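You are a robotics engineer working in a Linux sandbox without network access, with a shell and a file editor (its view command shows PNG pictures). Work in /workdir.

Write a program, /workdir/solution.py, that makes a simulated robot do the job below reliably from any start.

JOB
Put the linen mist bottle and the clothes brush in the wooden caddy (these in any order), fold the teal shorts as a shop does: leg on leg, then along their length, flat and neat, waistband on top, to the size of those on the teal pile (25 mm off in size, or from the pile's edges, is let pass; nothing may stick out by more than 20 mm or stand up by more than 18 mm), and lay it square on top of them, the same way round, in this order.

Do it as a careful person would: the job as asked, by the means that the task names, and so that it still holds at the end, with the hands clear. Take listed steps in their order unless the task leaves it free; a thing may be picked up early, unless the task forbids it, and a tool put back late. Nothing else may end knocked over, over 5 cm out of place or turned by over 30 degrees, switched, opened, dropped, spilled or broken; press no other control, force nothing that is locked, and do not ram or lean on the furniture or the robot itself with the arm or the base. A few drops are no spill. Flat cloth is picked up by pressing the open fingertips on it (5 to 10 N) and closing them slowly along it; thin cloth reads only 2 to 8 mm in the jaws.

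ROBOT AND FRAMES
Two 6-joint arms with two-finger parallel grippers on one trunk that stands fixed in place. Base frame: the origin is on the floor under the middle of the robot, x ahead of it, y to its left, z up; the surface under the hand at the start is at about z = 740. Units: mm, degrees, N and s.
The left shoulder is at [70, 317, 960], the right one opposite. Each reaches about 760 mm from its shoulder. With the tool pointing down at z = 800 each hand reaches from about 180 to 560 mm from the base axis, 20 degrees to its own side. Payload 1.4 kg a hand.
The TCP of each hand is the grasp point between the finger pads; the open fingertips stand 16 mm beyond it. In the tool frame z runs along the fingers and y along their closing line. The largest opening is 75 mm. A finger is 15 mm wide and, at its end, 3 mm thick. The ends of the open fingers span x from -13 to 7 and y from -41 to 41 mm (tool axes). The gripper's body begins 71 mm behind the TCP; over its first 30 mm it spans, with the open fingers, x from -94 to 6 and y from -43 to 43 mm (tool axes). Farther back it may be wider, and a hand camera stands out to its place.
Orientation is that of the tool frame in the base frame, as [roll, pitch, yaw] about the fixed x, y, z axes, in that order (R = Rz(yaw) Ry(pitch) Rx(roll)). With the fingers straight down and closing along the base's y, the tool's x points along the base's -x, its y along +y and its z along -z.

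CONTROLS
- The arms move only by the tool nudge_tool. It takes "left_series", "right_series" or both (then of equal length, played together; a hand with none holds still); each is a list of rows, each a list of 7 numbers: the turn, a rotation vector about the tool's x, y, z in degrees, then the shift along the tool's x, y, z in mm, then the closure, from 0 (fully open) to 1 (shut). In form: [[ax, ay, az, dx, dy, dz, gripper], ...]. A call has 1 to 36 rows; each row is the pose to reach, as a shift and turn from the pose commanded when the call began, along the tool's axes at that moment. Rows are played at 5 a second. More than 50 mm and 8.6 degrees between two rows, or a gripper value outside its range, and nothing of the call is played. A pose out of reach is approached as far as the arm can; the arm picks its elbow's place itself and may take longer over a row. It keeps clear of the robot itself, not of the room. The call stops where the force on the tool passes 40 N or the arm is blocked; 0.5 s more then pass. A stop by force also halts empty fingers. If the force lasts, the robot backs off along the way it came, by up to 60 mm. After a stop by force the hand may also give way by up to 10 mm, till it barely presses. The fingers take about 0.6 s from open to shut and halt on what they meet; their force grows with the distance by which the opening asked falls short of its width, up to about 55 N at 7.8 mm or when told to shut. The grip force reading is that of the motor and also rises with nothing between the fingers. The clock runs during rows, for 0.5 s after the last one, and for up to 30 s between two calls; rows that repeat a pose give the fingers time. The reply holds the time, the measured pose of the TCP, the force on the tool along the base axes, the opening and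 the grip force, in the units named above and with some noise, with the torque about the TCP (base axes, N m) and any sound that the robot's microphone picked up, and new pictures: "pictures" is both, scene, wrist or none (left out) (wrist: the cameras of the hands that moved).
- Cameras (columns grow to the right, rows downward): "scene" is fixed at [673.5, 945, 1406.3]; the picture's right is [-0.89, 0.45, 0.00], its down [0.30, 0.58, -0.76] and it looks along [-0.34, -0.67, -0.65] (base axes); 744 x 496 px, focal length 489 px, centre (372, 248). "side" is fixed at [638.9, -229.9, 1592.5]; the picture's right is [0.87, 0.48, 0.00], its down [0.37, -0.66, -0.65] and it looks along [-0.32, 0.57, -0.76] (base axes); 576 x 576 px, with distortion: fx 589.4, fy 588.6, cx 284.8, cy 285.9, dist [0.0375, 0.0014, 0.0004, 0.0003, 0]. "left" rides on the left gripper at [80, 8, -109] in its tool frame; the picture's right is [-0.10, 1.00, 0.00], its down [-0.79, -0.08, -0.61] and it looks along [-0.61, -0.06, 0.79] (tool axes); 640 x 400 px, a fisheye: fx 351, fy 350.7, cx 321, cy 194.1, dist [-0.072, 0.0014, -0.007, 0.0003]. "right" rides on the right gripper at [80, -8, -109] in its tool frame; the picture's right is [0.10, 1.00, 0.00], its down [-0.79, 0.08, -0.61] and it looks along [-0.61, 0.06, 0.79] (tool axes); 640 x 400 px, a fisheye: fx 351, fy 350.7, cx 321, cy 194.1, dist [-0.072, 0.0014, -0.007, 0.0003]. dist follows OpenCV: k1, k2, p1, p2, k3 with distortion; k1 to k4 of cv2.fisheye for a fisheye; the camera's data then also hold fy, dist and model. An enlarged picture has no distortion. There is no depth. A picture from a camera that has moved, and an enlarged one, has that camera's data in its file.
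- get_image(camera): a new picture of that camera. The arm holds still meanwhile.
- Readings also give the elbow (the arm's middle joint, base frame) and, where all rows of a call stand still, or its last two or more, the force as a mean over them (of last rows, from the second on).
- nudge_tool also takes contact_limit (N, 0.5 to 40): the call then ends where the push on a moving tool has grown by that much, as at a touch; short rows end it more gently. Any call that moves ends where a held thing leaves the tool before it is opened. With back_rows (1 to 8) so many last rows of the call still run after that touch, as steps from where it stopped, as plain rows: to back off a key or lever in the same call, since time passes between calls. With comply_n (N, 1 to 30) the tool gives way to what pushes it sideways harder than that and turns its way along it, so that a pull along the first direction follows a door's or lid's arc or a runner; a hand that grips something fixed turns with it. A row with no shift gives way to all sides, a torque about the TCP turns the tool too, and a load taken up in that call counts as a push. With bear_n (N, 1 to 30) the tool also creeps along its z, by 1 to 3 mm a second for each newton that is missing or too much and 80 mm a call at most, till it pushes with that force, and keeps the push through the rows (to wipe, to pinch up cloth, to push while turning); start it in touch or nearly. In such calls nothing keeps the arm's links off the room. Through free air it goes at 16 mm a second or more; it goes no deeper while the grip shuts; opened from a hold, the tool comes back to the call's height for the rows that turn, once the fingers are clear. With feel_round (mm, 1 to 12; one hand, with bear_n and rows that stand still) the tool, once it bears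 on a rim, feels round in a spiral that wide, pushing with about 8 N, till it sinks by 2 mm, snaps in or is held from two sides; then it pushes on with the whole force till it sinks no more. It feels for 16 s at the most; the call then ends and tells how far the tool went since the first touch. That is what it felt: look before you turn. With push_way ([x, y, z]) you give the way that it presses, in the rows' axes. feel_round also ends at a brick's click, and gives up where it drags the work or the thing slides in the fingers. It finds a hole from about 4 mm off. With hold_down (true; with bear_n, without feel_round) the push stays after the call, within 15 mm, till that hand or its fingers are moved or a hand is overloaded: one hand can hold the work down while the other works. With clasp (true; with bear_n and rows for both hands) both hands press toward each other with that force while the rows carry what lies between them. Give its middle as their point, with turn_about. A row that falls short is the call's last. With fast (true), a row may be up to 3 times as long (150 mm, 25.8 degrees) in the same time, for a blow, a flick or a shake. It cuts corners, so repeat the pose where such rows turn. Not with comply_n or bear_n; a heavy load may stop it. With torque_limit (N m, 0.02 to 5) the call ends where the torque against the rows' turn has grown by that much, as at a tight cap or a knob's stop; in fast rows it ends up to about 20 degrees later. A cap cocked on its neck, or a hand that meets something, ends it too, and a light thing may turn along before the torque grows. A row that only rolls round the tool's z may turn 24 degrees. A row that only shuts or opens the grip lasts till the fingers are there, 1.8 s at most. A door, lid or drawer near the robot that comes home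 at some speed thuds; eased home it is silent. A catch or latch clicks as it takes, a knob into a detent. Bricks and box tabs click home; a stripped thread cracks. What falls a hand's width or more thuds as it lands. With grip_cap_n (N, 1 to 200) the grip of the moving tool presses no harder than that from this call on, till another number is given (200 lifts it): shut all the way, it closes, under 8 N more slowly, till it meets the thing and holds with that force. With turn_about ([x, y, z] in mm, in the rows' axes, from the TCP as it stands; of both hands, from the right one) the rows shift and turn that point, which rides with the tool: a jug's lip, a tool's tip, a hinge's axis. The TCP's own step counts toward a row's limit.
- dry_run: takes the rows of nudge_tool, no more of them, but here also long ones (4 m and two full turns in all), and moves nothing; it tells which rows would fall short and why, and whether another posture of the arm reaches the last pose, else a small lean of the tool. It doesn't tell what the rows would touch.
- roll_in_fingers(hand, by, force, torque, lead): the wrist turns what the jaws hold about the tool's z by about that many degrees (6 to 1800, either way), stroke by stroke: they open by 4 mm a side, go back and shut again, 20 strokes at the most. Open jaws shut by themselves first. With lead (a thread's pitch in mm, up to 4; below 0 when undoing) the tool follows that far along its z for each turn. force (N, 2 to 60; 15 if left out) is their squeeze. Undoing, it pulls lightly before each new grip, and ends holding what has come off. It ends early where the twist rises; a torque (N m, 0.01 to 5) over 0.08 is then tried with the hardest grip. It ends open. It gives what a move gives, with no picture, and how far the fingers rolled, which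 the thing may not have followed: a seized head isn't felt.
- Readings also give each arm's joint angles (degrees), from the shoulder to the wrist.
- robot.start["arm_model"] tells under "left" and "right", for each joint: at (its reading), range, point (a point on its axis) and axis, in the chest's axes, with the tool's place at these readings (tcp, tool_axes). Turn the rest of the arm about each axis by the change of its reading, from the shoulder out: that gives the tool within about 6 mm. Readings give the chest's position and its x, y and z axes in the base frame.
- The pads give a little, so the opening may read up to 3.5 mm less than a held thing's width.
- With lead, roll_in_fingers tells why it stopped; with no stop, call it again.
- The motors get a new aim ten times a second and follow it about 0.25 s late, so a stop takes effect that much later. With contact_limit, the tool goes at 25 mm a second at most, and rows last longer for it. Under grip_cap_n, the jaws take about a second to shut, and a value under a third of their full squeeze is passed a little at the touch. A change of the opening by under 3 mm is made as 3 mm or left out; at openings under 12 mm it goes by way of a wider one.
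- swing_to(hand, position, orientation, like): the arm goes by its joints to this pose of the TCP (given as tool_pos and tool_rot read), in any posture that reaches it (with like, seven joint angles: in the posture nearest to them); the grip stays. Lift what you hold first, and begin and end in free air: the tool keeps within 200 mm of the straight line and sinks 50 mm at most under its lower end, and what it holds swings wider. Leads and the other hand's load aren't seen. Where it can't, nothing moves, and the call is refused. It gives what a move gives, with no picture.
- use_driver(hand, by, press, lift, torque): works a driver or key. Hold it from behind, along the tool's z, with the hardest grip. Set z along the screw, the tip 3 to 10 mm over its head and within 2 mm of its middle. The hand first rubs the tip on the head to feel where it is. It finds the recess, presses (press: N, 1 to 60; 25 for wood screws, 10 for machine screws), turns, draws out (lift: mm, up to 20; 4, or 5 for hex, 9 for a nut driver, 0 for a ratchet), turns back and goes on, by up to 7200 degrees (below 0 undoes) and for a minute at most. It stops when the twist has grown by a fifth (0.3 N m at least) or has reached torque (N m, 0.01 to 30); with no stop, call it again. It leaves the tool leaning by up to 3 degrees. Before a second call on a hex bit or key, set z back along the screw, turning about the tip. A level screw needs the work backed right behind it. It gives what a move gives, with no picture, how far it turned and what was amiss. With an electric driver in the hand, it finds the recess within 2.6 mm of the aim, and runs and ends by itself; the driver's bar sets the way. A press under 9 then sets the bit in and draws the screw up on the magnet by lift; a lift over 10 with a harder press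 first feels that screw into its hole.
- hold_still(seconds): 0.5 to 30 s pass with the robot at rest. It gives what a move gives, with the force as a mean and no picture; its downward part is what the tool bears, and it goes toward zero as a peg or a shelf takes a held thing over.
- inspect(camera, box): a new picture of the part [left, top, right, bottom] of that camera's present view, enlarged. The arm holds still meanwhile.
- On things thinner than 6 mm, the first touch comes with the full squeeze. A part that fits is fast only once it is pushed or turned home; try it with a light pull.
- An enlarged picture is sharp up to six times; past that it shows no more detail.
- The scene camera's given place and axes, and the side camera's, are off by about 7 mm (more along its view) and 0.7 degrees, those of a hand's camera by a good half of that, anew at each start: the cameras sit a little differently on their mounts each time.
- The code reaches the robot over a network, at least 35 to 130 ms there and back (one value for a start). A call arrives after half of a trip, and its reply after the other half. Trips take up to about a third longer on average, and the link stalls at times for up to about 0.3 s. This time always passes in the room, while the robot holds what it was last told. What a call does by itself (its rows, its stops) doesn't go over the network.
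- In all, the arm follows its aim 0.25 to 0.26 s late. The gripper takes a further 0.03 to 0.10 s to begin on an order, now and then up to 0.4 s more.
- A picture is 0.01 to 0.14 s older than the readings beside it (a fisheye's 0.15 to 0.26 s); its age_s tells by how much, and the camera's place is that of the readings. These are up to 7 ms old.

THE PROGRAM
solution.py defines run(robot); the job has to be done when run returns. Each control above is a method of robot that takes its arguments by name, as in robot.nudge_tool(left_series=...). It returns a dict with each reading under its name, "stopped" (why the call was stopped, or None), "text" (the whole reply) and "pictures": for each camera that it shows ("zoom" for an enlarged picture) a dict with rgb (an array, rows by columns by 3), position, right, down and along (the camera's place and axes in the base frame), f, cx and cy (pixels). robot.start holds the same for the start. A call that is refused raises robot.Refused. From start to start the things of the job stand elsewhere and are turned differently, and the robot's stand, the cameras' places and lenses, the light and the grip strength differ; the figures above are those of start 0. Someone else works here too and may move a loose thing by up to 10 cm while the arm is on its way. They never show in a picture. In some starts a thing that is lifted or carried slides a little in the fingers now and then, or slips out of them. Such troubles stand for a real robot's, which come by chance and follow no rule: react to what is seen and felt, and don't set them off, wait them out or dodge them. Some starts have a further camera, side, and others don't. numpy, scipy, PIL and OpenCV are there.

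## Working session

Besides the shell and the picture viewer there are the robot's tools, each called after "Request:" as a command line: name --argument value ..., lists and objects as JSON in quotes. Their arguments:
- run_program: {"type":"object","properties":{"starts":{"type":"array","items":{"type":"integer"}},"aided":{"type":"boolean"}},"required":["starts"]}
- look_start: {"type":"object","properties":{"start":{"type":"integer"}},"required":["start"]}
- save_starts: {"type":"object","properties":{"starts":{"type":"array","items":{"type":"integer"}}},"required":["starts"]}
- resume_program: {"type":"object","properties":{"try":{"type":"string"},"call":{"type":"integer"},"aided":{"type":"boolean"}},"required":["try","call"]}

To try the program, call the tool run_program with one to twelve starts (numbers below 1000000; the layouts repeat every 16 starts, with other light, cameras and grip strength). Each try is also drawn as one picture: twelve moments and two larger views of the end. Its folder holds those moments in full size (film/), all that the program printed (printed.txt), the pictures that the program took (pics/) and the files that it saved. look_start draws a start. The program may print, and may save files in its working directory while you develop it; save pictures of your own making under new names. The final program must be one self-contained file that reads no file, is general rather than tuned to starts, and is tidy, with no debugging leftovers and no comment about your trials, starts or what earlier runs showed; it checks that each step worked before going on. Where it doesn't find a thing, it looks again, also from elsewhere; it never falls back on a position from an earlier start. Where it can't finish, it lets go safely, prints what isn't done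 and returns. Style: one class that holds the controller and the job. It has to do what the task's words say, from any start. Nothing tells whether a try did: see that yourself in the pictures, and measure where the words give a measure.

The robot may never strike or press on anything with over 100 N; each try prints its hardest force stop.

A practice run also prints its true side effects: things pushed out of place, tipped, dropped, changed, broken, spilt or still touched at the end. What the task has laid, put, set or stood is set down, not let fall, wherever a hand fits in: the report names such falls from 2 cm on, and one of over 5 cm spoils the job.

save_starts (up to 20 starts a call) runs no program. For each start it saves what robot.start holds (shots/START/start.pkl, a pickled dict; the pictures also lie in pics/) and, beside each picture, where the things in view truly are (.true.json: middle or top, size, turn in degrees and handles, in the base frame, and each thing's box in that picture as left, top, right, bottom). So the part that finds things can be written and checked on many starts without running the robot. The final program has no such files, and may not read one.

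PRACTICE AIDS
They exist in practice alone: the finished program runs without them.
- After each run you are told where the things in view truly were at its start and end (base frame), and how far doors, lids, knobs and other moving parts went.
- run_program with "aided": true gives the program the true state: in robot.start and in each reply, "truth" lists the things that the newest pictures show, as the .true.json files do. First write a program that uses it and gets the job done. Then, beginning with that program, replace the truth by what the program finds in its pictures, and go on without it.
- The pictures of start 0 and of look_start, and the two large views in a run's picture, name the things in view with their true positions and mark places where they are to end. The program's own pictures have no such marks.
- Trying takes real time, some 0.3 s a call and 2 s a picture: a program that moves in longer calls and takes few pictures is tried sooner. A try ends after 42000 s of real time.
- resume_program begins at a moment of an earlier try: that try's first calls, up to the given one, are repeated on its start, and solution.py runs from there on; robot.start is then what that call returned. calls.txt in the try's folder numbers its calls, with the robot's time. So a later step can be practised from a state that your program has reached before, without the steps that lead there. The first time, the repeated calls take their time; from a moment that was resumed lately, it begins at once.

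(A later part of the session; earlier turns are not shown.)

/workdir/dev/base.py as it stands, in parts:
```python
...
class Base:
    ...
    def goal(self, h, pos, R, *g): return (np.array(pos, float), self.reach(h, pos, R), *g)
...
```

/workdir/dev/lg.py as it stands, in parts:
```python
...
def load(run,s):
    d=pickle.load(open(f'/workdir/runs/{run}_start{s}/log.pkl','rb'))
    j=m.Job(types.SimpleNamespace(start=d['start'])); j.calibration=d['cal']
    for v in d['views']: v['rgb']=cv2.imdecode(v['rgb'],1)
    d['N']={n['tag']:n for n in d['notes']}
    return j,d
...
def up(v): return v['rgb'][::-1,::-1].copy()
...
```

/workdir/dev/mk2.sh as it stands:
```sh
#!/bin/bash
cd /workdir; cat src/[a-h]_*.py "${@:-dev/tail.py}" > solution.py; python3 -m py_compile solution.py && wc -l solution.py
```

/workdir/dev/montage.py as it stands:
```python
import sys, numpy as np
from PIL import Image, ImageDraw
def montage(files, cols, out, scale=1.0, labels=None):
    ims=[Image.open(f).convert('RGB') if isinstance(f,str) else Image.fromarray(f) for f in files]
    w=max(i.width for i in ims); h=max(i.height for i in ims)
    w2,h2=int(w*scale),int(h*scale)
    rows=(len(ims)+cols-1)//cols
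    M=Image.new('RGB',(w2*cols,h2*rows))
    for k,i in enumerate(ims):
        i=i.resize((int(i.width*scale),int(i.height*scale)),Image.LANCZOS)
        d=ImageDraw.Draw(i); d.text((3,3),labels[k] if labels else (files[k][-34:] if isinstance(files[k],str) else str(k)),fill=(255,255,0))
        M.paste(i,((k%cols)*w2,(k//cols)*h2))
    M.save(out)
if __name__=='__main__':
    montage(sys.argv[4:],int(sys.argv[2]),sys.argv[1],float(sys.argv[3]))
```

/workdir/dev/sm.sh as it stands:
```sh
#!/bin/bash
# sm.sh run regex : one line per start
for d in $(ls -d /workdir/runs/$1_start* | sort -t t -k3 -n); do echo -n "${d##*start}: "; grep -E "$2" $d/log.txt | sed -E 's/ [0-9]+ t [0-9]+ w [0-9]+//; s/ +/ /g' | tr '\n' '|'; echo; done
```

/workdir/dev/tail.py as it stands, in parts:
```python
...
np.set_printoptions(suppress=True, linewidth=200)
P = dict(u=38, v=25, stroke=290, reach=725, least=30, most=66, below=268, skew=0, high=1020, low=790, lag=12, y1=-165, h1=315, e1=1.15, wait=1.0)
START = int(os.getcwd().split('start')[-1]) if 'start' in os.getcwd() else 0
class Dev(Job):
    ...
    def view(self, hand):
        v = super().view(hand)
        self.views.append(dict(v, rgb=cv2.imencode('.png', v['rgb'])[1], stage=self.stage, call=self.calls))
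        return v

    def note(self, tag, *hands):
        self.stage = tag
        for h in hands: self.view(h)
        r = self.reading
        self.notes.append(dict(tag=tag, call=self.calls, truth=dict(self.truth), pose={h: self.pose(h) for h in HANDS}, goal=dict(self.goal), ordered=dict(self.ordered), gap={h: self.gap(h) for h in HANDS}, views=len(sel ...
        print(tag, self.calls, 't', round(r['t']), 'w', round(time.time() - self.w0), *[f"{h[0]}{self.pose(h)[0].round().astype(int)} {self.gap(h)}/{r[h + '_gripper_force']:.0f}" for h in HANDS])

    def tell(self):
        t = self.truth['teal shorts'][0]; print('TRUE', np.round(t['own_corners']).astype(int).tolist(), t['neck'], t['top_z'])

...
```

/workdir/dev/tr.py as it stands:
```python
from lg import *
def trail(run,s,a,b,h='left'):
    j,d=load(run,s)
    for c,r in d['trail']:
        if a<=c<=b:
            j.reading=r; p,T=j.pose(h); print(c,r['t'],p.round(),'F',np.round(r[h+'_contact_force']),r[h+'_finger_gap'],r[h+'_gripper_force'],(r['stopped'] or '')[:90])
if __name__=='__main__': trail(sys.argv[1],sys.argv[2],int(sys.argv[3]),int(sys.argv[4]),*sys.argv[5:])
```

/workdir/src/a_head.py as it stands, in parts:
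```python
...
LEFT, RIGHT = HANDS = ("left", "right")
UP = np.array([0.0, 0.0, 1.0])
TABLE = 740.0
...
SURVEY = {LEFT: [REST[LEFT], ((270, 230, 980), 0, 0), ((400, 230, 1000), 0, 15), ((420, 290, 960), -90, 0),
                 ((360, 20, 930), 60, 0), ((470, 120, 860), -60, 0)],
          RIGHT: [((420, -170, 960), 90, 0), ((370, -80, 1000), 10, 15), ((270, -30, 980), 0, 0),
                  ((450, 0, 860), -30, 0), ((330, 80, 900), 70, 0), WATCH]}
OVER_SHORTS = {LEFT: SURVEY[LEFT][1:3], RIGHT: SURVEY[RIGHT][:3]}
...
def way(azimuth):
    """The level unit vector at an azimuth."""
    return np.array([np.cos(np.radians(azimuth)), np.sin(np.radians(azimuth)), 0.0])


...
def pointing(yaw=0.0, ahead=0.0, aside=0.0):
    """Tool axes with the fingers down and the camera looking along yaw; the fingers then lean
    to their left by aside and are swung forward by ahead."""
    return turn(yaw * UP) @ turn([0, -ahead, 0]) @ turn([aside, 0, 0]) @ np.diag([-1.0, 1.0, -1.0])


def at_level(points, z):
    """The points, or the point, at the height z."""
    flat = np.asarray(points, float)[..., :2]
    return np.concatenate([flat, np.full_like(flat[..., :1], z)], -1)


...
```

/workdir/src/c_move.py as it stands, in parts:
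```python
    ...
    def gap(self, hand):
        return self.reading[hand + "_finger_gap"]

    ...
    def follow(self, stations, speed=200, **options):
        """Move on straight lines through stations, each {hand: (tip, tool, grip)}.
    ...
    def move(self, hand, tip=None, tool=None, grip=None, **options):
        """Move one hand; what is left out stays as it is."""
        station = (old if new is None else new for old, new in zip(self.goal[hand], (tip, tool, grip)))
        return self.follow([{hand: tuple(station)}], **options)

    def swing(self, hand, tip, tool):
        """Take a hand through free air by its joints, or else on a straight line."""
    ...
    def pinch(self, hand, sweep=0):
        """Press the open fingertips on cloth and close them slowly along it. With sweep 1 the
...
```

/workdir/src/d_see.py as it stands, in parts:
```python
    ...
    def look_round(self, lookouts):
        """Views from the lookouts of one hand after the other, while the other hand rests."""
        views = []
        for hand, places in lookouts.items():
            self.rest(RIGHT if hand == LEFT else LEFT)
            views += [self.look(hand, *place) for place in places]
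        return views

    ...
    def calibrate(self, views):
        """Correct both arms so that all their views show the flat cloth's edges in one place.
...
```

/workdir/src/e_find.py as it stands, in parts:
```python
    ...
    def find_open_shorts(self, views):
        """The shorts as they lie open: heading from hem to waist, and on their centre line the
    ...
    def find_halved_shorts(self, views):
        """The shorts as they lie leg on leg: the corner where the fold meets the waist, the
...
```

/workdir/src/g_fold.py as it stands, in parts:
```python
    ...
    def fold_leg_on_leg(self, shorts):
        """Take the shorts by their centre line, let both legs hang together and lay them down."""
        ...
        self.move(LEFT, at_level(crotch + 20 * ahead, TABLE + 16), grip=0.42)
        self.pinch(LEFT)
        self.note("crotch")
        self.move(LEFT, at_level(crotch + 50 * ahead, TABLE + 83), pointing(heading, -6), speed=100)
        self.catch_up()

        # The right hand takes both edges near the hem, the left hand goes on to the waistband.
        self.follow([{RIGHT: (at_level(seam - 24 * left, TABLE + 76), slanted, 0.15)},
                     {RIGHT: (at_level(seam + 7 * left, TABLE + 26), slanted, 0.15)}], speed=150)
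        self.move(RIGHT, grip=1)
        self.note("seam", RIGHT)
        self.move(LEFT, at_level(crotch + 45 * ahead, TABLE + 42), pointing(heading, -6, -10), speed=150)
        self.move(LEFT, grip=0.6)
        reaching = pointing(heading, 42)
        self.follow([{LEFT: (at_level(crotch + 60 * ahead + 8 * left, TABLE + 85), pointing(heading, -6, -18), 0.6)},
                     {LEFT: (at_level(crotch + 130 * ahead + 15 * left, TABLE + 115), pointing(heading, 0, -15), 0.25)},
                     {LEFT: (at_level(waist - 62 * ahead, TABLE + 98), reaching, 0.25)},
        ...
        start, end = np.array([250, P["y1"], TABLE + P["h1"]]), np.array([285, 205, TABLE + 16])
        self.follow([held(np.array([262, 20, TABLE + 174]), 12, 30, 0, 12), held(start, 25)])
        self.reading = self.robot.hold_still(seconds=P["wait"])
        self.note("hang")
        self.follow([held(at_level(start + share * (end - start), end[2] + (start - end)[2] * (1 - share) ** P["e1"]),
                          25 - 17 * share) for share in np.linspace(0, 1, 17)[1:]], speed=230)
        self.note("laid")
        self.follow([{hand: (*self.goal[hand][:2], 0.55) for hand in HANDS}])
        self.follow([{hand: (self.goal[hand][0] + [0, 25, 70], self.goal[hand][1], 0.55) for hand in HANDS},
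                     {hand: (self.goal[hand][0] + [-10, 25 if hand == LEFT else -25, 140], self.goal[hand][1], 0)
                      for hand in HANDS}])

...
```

```bash
cd /workdir; grep -n "def pinch" -A32 dev/base.py | cut -c1-200; grep -n "def orient" -A6 dev/base.py| cut -c1-200; grep -E "^(pile|edges) [0-9]" runs/043_start4/log.txt; cd dev; python3 tr.py 043 4 91 104 right; python3 tr.py 043 4 93 98 left
```

```text
179:    def pinch(self, h, force=8, **kw): self.press(h, force); self.close(h, **kw); self.shut(h)
180-    def zoom(self, cam, P, half=60):
181-        p = self.robot.start['pictures'].get(cam) or self.fixed[cam]
182-        d = np.array(P)-p['position']; u = p['cx']+p['f']*(d@p['right'])/(d@p['along']); v = p['cy']+p['f']*(d@p['down'])/(d@p['along'])
183-        return self.robot.inspect(camera=cam, box=[int(u-1.5*half), int(v-half), int(u+1.5*half), int(v+half)])
184-    def wall(self): print('wall', round(time.time()-self.w0), 't', self.r['t'])
185-    def shorts(self):
186-        for t in self.log[-1][1].get('truth', []):
187-            if t['name'] == 'teal shorts': print({k: t[k] for k in ('own_corners', 'neck', 'top_z', 'lies_open') if k in t})
188-    def swing(self, h, pos, R):
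189-        pos = np.array(pos, float); p, Q = self.arm[h].shift(self.arm[h].ik(pos, R)[0], pos, R, -1)
190-        r = self.robot.swing_to(hand=h, position=list(map(float, p)), orientation=list(map(float, torpy(Q))))
191-        self.cmd[h] = (np.array(pos, float), R); return self.take(r, 'swing')
192-    def pic(self, cam): return self.take(self.robot.get_image(camera=cam), 'pic '+cam)['pictures'][cam]
193-    def save(self): pickle.dump(self.log, open('log.pkl', 'wb'))
194-
195-L, R_ = 'left', 'right'
196-def u2(a): return np.array([np.cos(np.radians(a)), np.sin(np.radians(a)), 0])
197-np.set_printoptions(suppress=True)
198-ARM = {'left': {'at': [-28.71, 15.17, 0.0, 93.46, 71.12, 90.34, -28.4], 'range': [[-148.0, 173.0], [-88.0, 118.0], [0.0, 0.0], [2.0, 175.0], [-88.0, 88.0], [2.0, 178.0], [-118.0, 118.0]], 'point':
199-
200-CAL = {'left': [-1.58, 0.83, -1.81, 1.58, -2.34, -0.93, -0.02, 0.03, 1.3], 'right': [0.21, 0.68, -1.18, 0.92, 1.74, 4.28, 0, -0.23, 1.05]}
11:def orient(yaw=0.0, lean=0.0, toward=None):
12-    """fingers down, turned by yaw, leaning so that the fingers point toward azimuth `toward`"""
13-    toward = yaw if toward is None else toward
14-    t = np.radians(toward)
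15-    return rotm([np.sin(t), -np.cos(t), 0], lean) @ rotm([0, 0, 1], yaw) @ DOWN
16-
17-class Arm:
pile 90 t 106 w 487 l[ 260  471 1000] 74.9/0 r[ 399 -450  959] 74.9/0
edges 99 t 122 w 598 l[450 239 745] 6.5/32 r[463   4 742] 0.0/44
91 107.6 [467. -13. 822.] F [-3. -2.  1.] 74.9 0.1 
92 108.8 [468. -12. 821.] F [-2. -1.  1.] 74.9 0.0 
93 109.9 [467. -11. 767.] F [1. 1. 2.] 50.2 0.0 
94 112.3 [467. -11. 766.] F [-4. -2.  2.] 50.2 0.0 
95 115.0 [467. -11. 767.] F [-5. -2.  0.] 50.2 0.0 stopped in row 7 (left hand): the held thing left the tool; the commanded pose is now the 
96 116.2 [467. -11. 767.] F [-4. -2.  0.] 50.2 0.0 
97 118.7 [467. -10. 744.] F [ 6.  4. 10.] 49.8 0.1 
98 121.3 [464.   4. 741.] F [-8. -7.  6.] 11.8 0.5 
99 122.3 [463.   4. 742.] F [8. 2. 6.] 0.0 43.8 
100 123.7 [465.   4. 812.] F [ 8.  5. -1.] 0.0 44.6 
101 128.8 [ 756. -106. 1022.] F [-6. -1. -1.] 0.0 44.7 
102 132.4 [ 646. -373.  795.] F [-13.   2.  -0.] 0.0 44.5 
103 133.6 [ 646. -373.  795.] F [-10.   1.   0.] 0.0 43.8 
93 109.9 [450. 256. 767.] F [ 5. -0. -1.] 50.5 0.1 
94 112.3 [449. 256. 745.] F [-1. -1. 10.] 50.2 0.1 
95 115.0 [449. 240. 744.] F [1. 1. 4.] 11.8 6.6 stopped in row 7 (left hand): the held thing left the tool; the commanded pose is now the 
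96 116.2 [450. 239. 745.] F [5. 0. 7.] 6.5 31.3 
97 118.7 [450. 239. 745.] F [5. 1. 6.] 6.5 31.3 
98 121.3 [450. 239. 745.] F [4. 1. 6.] 6.5 31.7 
```

```bash
cd /workdir && python3 - <<'EOF'
p='src/g_fold.py'; s=open(p).read()
s=s.replace("at_level(seam + 7 * left, TABLE + 26)","at_level(seam + P[\"bite\"] * left, TABLE + 26)")
s=s.replace('''        self.follow([{hand: (self.goal[hand][0] + [0, 25, 70], self.goal[hand][1], 0.55) for hand in HANDS},
                     {hand: (self.goal[hand][0] + [-10, 25 if hand == LEFT else -25, 140], self.goal[hand][1], 0)
                      for hand in HANDS}])''','''        ways = {LEFT: ([0, 25, 35], [0, 40, 70], [-10, 40, 140]), RIGHT: ([0, 18, 25], [0, 5, 60], [-10, -50, 130])}
        self.follow([{hand: (self.goal[hand][0] + ways[hand][step], self.goal[hand][1], grip) for hand in HANDS}
                     for step, grip in enumerate((0.55, 0.55, 0))])''')
open(p,'w').write(s)
p='dev/tail.py'; s=open(p).read()
s=s.replace("y1=-165, h1=315, e1=1.15,","y1=-170, h1=318, e1=1.15, bite=7,")
open(p,'w').write(s)
EOF
cat > dev/x6.py <<'EOF'

def work(self):
    P.update(bite=[7, -3, 16][START // 3 % 3]); lean = [1, 4, 7][START % 3]
    views = self.look_round(SURVEY); self.calibrate(views)
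    self.fold_leg_on_leg(self.find_open_shorts(views))
    corner, heading, cloth = self.find_halved_shorts(self.look_round(OVER_SHORTS))
    self.note("halved"); self.tell()
    ahead, left = way(heading), way(heading + 90)
    for below, opening, inset in ((268, 70, 52), (400, 55, 40), (170, 70, 52)):
        width = np.percentile(cloth[np.abs(cloth[:, 0] - below) < 6, 1], 99)
        tip = corner - below * ahead - (width - inset + opening / 2) * left; tool = pointing(heading, 0, lean)
        self.swing(RIGHT, at_level(tip, TABLE + 80), tool)
        self.move(RIGHT, at_level(tip, TABLE + 25), grip=1 - opening / 75)
        self.view(RIGHT)
        self.pinch(RIGHT, 1); g0 = self.gap(RIGHT)
        self.note(f"p{below}", RIGHT); down = self.goal[RIGHT][0]
        self.move(RIGHT, down + 45 * UP, speed=100)
        self.note(f"l{below}", RIGHT)
        print('GAP', P['bite'], lean, below, g0, self.gap(RIGHT))
        self.move(RIGHT, down + 10 * UP - 8 * left); self.move(RIGHT, grip=0.6); self.move(RIGHT, down + 60 * UP - 50 * left)
Dev.work = work
EOF
dev/mk2.sh dev/tail.py dev/x6.py
```

```text
987 solution.py
```

Request:
run_program --starts '[0,1,2,3,4,5,6,7,8]' --aided true

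```text
start 0: the program ran to its end; ended at 170 s after 126 calls; force stops 0; side effects: none; picture: runs/044_start0/film.png
truly, at the start (base frame, mm): linen mist bottle middle [353.0, 447.0, 799.0], turned -89.0 degrees; wooden caddy top [592.0, 499.0, 746.0], turned -76.0 degrees; clothes brush middle [378.0, 565.0, 754.0], turned -31.0 degrees; teal shorts middle [458.0, 100.0, 743.0], its own corners (two of the hem, then the upper outer ends) [[220.0, 417.0, 746.0], [220.0, -217.0, 746.0], [700.0, -98.0, 747.0], [699.0, 295.0, 751.0]], the middle of its top edge [700.0, 100.0, 742.0], 100% lying open
truly, at the end (base frame, mm): linen mist bottle middle [353.0, 447.0, 799.0], turned -89.0 degrees; wooden caddy top [592.0, 499.0, 746.0], turned -76.0 degrees; clothes brush middle [378.0, 565.0, 754.0], turned -31.0 degrees; teal shorts middle [494.0, 134.0, 745.0], its own corners (two of the hem, then the upper outer ends) [[274.0, -50.0, 742.0], [297.0, -61.0, 742.0], [734.0, 85.0, 764.0], [727.0, 99.0, 745.0]], the middle of its top edge [724.0, 279.0, 751.0], 50% lying open; folded teal shorts middle [556.0, -411.0, 764.0], turned -100.0 degrees; folded teal shorts middle [550.0, -414.0, 748.0], turned -102.0 degrees; wooden caddy middle [592.0, 499.0, 757.0], turned -76.0 degrees

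start 1: the program ran to its end; ended at 172 s after 126 calls; force stops 0; side effects: none; picture: runs/044_start1/film.png
truly, at the start (base frame, mm): linen mist bottle middle [310.0, 467.0, 799.0], turned -114.0 degrees; wooden caddy top [531.0, 526.0, 746.0], turned -54.0 degrees; clothes brush middle [329.0, 539.0, 754.0], turned -16.0 degrees; teal shorts middle [458.0, 100.0, 743.0], its own corners (two of the hem, then the upper outer ends) [[220.0, 417.0, 746.0], [220.0, -217.0, 746.0], [700.0, -98.0, 747.0], [699.0, 295.0, 751.0]], the middle of its top edge [700.0, 100.0, 742.0], 100% lying open; wooden caddy middle [531.0, 526.0, 757.0], turned -54.0 degrees
truly, at the end (base frame, mm): linen mist bottle middle [310.0, 467.0, 799.0], turned -114.0 degrees; wooden caddy top [531.0, 526.0, 746.0], turned -54.0 degrees; clothes brush middle [329.0, 539.0, 754.0], turned -16.0 degrees; teal shorts middle [491.0, 134.0, 746.0], its own corners (two of the hem, then the upper outer ends) [[264.0, -34.0, 741.0], [278.0, -54.0, 761.0], [728.0, 80.0, 762.0], [723.0, 86.0, 743.0]], the middle of its top edge [726.0, 274.0, 747.0], 50% lying open; wooden caddy middle [531.0, 526.0, 757.0], turned -54.0 degrees; folded teal shorts middle [463.0, -418.0, 764.0], turned -80.0 degrees; folded teal shorts middle [460.0, -425.0, 748.0], turned -83.0 degrees

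start 2: the program ran to its end; ended at 156 s after 126 calls; force stops 0; side effects: none; picture: runs/044_start2/film.png
truly, at the start (base frame, mm): linen mist bottle middle [288.0, 453.0, 799.0], turned -79.0 degrees; wooden caddy top [581.0, 505.0, 746.0], turned -92.0 degrees; clothes brush middle [392.0, 534.0, 754.0], turned 22.0 degrees; teal shorts middle [458.0, 100.0, 743.0], its own corners (two of the hem, then the upper outer ends) [[220.0, 417.0, 746.0], [220.0, -217.0, 746.0], [700.0, -98.0, 747.0], [699.0, 295.0, 751.0]], the middle of its top edge [700.0, 100.0, 742.0], 100% lying open; wooden caddy middle [581.0, 505.0, 757.0], turned -92.0 degrees
truly, at the end (base frame, mm): linen mist bottle middle [288.0, 453.0, 799.0], turned -79.0 degrees; wooden caddy top [581.0, 505.0, 746.0], turned -92.0 degrees; clothes brush middle [392.0, 534.0, 754.0], turned 22.0 degrees; teal shorts middle [485.0, 132.0, 745.0], its own corners (two of the hem, then the upper outer ends) [[256.0, -28.0, 741.0], [276.0, -57.0, 742.0], [721.0, 72.0, 758.0], [713.0, 86.0, 742.0]], the middle of its top edge [721.0, 268.0, 751.0], 51% lying open; wooden caddy middle [581.0, 505.0, 757.0], turned -92.0 degrees; folded teal shorts middle [405.0, -412.0, 764.0], turned -84.0 degrees; folded teal shorts middle [399.0, -423.0, 748.0], turned -87.0 degrees

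start 3: the program ran to its end; ended at 150 s after 126 calls; force stops 0; side effects: none; picture: runs/044_start3/film.png
truly, at the start (base frame, mm): linen mist bottle middle [280.0, 467.0, 799.0], turned -96.0 degrees; wooden caddy top [535.0, 512.0, 746.0], turned -124.0 degrees; clothes brush middle [284.0, 559.0, 754.0], turned 7.0 degrees; teal shorts middle [458.0, 100.0, 743.0], its own corners (two of the hem, then the upper outer ends) [[220.0, 417.0, 746.0], [220.0, -217.0, 746.0], [700.0, -98.0, 747.0], [699.0, 295.0, 751.0]], the middle of its top edge [700.0, 100.0, 742.0], 100% lying open; wooden caddy middle [535.0, 512.0, 757.0], turned -124.0 degrees
truly, at the end (base frame, mm): linen mist bottle middle [280.0, 467.0, 799.0], turned -96.0 degrees; wooden caddy top [535.0, 512.0, 746.0], turned -124.0 degrees; clothes brush middle [284.0, 559.0, 754.0], turned 7.0 degrees; teal shorts middle [496.0, 130.0, 746.0], its own corners (two of the hem, then the upper outer ends) [[279.0, -39.0, 741.0], [289.0, -68.0, 742.0], [735.0, 77.0, 752.0], [728.0, 99.0, 742.0]], the middle of its top edge [723.0, 274.0, 754.0], 50% lying open; wooden caddy middle [535.0, 512.0, 757.0], turned -124.0 degrees; folded teal shorts middle [581.0, -428.0, 764.0], turned -83.0 degrees; folded teal shorts middle [577.0, -437.0, 748.0], turned -86.0 degrees

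start 4: the program ran to its end; ended at 155 s after 126 calls; force stops 0; side effects: none; picture: runs/044_start4/film.png
truly, at the start (base frame, mm): linen mist bottle middle [400.0, 465.0, 799.0], turned -82.0 degrees; wooden caddy top [556.0, 512.0, 746.0], turned -114.0 degrees; clothes brush middle [377.0, 578.0, 754.0], turned 20.0 degrees; teal shorts middle [458.0, 100.0, 743.0], its own corners (two of the hem, then the upper outer ends) [[220.0, 417.0, 746.0], [220.0, -217.0, 746.0], [700.0, -98.0, 747.0], [699.0, 295.0, 751.0]], the middle of its top edge [700.0, 100.0, 742.0], 100% lying open; wooden caddy middle [556.0, 512.0, 757.0], turned -114.0 degrees
truly, at the end (base frame, mm): linen mist bottle middle [400.0, 465.0, 799.0], turned -82.0 degrees; wooden caddy top [556.0, 512.0, 746.0], turned -114.0 degrees; clothes brush middle [377.0, 578.0, 754.0], turned 20.0 degrees; teal shorts middle [497.0, 133.0, 745.0], its own corners (two of the hem, then the upper outer ends) [[284.0, -57.0, 741.0], [292.0, -69.0, 742.0], [735.0, 83.0, 756.0], [734.0, 107.0, 745.0]], the middle of its top edge [720.0, 278.0, 760.0], 50% lying open; folded teal shorts middle [560.0, -382.0, 764.0], turned -76.0 degrees; folded teal shorts middle [556.0, -387.0, 748.0], turned -78.0 degrees; wooden caddy middle [556.0, 512.0, 757.0], turned -114.0 degrees

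start 5: the program ran to its end; ended at 146 s after 126 calls; force stops 0; side effects: none; picture: runs/044_start5/film.png
truly, at the start (base frame, mm): linen mist bottle middle [456.0, 432.0, 799.0], turned -91.0 degrees; wooden caddy top [592.0, 512.0, 746.0], turned -68.0 degrees; clothes brush middle [263.0, 469.0, 754.0], turned -16.0 degrees; teal shorts middle [458.0, 100.0, 743.0], its own corners (two of the hem, then the upper outer ends) [[220.0, 417.0, 746.0], [220.0, -217.0, 746.0], [700.0, -98.0, 747.0], [699.0, 295.0, 751.0]], the middle of its top edge [700.0, 100.0, 742.0], 100% lying open; wooden caddy middle [592.0, 512.0, 757.0], turned -68.0 degrees
truly, at the end (base frame, mm): linen mist bottle middle [456.0, 432.0, 799.0], turned -91.0 degrees; wooden caddy top [592.0, 512.0, 746.0], turned -68.0 degrees; clothes brush middle [263.0, 469.0, 754.0], turned -16.0 degrees; teal shorts middle [492.0, 133.0, 746.0], its own corners (two of the hem, then the upper outer ends) [[265.0, -30.0, 741.0], [281.0, -61.0, 743.0], [731.0, 78.0, 758.0], [721.0, 90.0, 742.0]], the middle of its top edge [726.0, 274.0, 750.0], 51% lying open; folded teal shorts middle [497.0, -414.0, 764.0], turned -99.0 degrees; folded teal shorts middle [492.0, -417.0, 748.0], turned -102.0 degrees; wooden caddy middle [592.0, 512.0, 757.0], turned -68.0 degrees

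start 6: the program ran to its end; ended at 164 s after 126 calls; force stops 0; side effects: none; picture: runs/044_start6/film.png
truly, at the start (base frame, mm): linen mist bottle middle [367.0, 472.0, 799.0], turned -84.0 degrees; wooden caddy top [576.0, 516.0, 746.0], turned -61.0 degrees; clothes brush middle [351.0, 554.0, 754.0], turned -26.0 degrees; teal shorts middle [458.0, 100.0, 743.0], its own corners (two of the hem, then the upper outer ends) [[220.0, 417.0, 746.0], [220.0, -217.0, 746.0], [700.0, -98.0, 747.0], [699.0, 295.0, 751.0]], the middle of its top edge [700.0, 100.0, 742.0], 100% lying open; wooden caddy middle [576.0, 516.0, 757.0], turned -61.0 degrees
truly, at the end (base frame, mm): linen mist bottle middle [367.0, 472.0, 799.0], turned -84.0 degrees; wooden caddy top [576.0, 516.0, 746.0], turned -61.0 degrees; clothes brush middle [351.0, 554.0, 754.0], turned -26.0 degrees; teal shorts middle [492.0, 140.0, 746.0], its own corners (two of the hem, then the upper outer ends) [[262.0, -22.0, 742.0], [285.0, -54.0, 742.0], [733.0, 87.0, 759.0], [721.0, 99.0, 742.0]], the middle of its top edge [724.0, 281.0, 748.0], 52% lying open; folded teal shorts middle [537.0, -400.0, 764.0], turned -88.0 degrees; folded teal shorts middle [531.0, -414.0, 748.0], turned -91.0 degrees; wooden caddy middle [576.0, 516.0, 757.0], turned -61.0 degrees

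start 7: the program ran to its end; ended at 147 s after 126 calls; force stops 0; side effects: none; picture: runs/044_start7/film.png
truly, at the start (base frame, mm): linen mist bottle middle [301.0, 455.0, 799.0], turned -109.0 degrees; wooden caddy top [526.0, 516.0, 746.0], turned -63.0 degrees; clothes brush middle [266.0, 544.0, 754.0], turned -46.0 degrees; teal shorts middle [458.0, 100.0, 743.0], its own corners (two of the hem, then the upper outer ends) [[220.0, 417.0, 746.0], [220.0, -217.0, 746.0], [700.0, -98.0, 747.0], [699.0, 295.0, 751.0]], the middle of its top edge [700.0, 100.0, 742.0], 100% lying open; wooden caddy middle [526.0, 516.0, 757.0], turned -63.0 degrees
truly, at the end (base frame, mm): linen mist bottle middle [301.0, 455.0, 799.0], turned -109.0 degrees; wooden caddy top [526.0, 516.0, 746.0], turned -63.0 degrees; clothes brush middle [266.0, 544.0, 754.0], turned -46.0 degrees; teal shorts middle [496.0, 134.0, 746.0], its own corners (two of the hem, then the upper outer ends) [[272.0, -32.0, 741.0], [290.0, -65.0, 742.0], [738.0, 89.0, 761.0], [727.0, 97.0, 742.0]], the middle of its top edge [725.0, 282.0, 749.0], 51% lying open; wooden caddy middle [526.0, 516.0, 757.0], turned -63.0 degrees; folded teal shorts middle [429.0, -401.0, 764.0], turned -99.0 degrees; folded teal shorts middle [423.0, -404.0, 748.0], turned -102.0 degrees

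start 8: the program ran to its end; ended at 157 s after 126 calls; force stops 0; side effects: none; picture: runs/044_start8/film.png
truly, at the start (base frame, mm): linen mist bottle middle [395.0, 433.0, 799.0], turned -83.0 degrees; wooden caddy top [598.0, 467.0, 746.0], turned -67.0 degrees; clothes brush middle [321.0, 576.0, 754.0], turned -43.0 degrees; teal shorts middle [458.0, 100.0, 743.0], its own corners (two of the hem, then the upper outer ends) [[220.0, 417.0, 746.0], [220.0, -217.0, 746.0], [700.0, -98.0, 747.0], [699.0, 295.0, 751.0]], the middle of its top edge [700.0, 100.0, 742.0], 100% lying open
truly, at the end (base frame, mm): linen mist bottle middle [395.0, 433.0, 799.0], turned -83.0 degrees; wooden caddy top [598.0, 467.0, 746.0], turned -67.0 degrees; clothes brush middle [321.0, 576.0, 754.0], turned -43.0 degrees; teal shorts middle [488.0, 127.0, 746.0], its own corners (two of the hem, then the upper outer ends) [[268.0, -44.0, 741.0], [288.0, -72.0, 744.0], [728.0, 75.0, 753.0], [718.0, 96.0, 742.0]], the middle of its top edge [717.0, 272.0, 752.0], 50% lying open; folded teal shorts middle [499.0, -414.0, 764.0], turned -84.0 degrees; folded teal shorts middle [494.0, -424.0, 748.0], turned -86.0 degrees; wooden caddy middle [598.0, 467.0, 757.0], turned -67.0 degrees
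```

```bash
cd /workdir; dev/sm.sh 044 "^(seam|TRUE|GAP|  SHORT|  REFUSED)" | cut -c1-420
```

```text
0: seam l[455 100 821] 4.7/15 r[292 107 765] 3.9/19|TRUE [[261, -40, 741], [267, -53, 747], [737, 92, 768], [731, 103, 746]] [725.0, 284.0, 751.0] 768.0|GAP 7 1 268 8.6 7.3|GAP 7 1 400 8.1 3.9|GAP 7 1 170 3.9 3.6|
1: seam l[453 100 821] 3.8/58 r[294 103 767] 3.5/58|TRUE [[255, -31, 741], [261, -48, 763], [735, 85, 762], [729, 89, 743]] [726.0, 277.0, 747.0] 765.0|GAP 7 4 268 6.6 3.5|GAP 7 4 400 10.1 7.3|GAP 7 4 170 4.5 3.8|
2: seam l[457 98 823] 6.1/20 r[294 104 765] 3.5/53|TRUE [[252, -25, 741], [257, -55, 745], [731, 80, 759], [721, 93, 742]] [722.0, 276.0, 749.0] 765.0|GAP 7 7 268 2.9 2.6|GAP 7 7 400 3.4 2.9|GAP 7 7 170 4.3 4.2|
3: seam l[453 101 823] 3.2/58 r[294 96 766] 3.5/57|TRUE [[266, -26, 741], [266, -54, 749], [741, 82, 755], [734, 105, 742]] [727.0, 280.0, 754.0] 768.0|GAP -3 1 268 4.8 4.5|GAP -3 1 400 7.4 7.0|GAP -3 1 170 6.4 4.2|
4: seam l[454 99 821] 3.4/8 r[292 96 767] 3.0/58|TRUE [[270, -50, 742], [267, -56, 747], [740, 86, 758], [737, 109, 746]] [721.0, 281.0, 760.0] 761.0|GAP -3 4 268 8.7 8.4|GAP -3 4 400 7.2 7.2|GAP -3 4 170 3.4 3.4|
5: seam l[454 98 821] 4.1/53 r[294 96 767] 3.6/53|TRUE [[259, -27, 741], [265, -56, 748], [737, 85, 759], [728, 96, 742]] [726.0, 280.0, 748.0] 765.0|GAP -3 7 268 4.2 4.1|GAP -3 7 400 3.9 3.7|GAP -3 7 170 4.4 4.1|
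6: seam l[454 100 821] 2.8/16 r[292 115 766] 3.6/51|TRUE [[254, -12, 741], [264, -48, 743], [737, 91, 760], [725, 102, 742]] [725.0, 284.0, 748.0] 765.0|GAP 16 1 268 7.0 6.6|GAP 16 1 400 8.0 7.4|GAP 16 1 170 6.8 4.4|
7: seam l[454 98 821] 3.2/58 r[291 116 766] 3.5/58|TRUE [[262, -24, 741], [268, -50, 756], [741, 92, 762], [731, 99, 742]] [726.0, 285.0, 748.0] 763.0|GAP 16 4 268 7.7 6.6|GAP 16 4 400 4.4 4.2|GAP 16 4 170 3.8 3.5|
8: seam l[458 98 819] 4.0/56 r[294 116 767] 3.1/56|TRUE [[264, -39, 741], [267, -61, 758], [738, 84, 755], [727, 105, 742]] [720.0, 281.0, 751.0] 764.0|GAP 16 7 268 4.4 4.4|GAP 16 7 400 7.9 3.3|GAP 16 7 170 4.2 4.2|
```

```bash
cd /workdir/dev; python3 -c "
from lg import *
ims=[];lab=[]
for s in [2,5,8,1,4]:
    j,d=load('044',s); n=d['N']['p268']['views']
    ims.append([up(v)[60:400,170:470] for v in d['views'][n-2:n+1]]); lab.append(str(s))
montage([ims[i][k] for k in range(3) for i in range(5)],5,'m2.png',0.9,lab*3)
"
```

```text
(no output)
```

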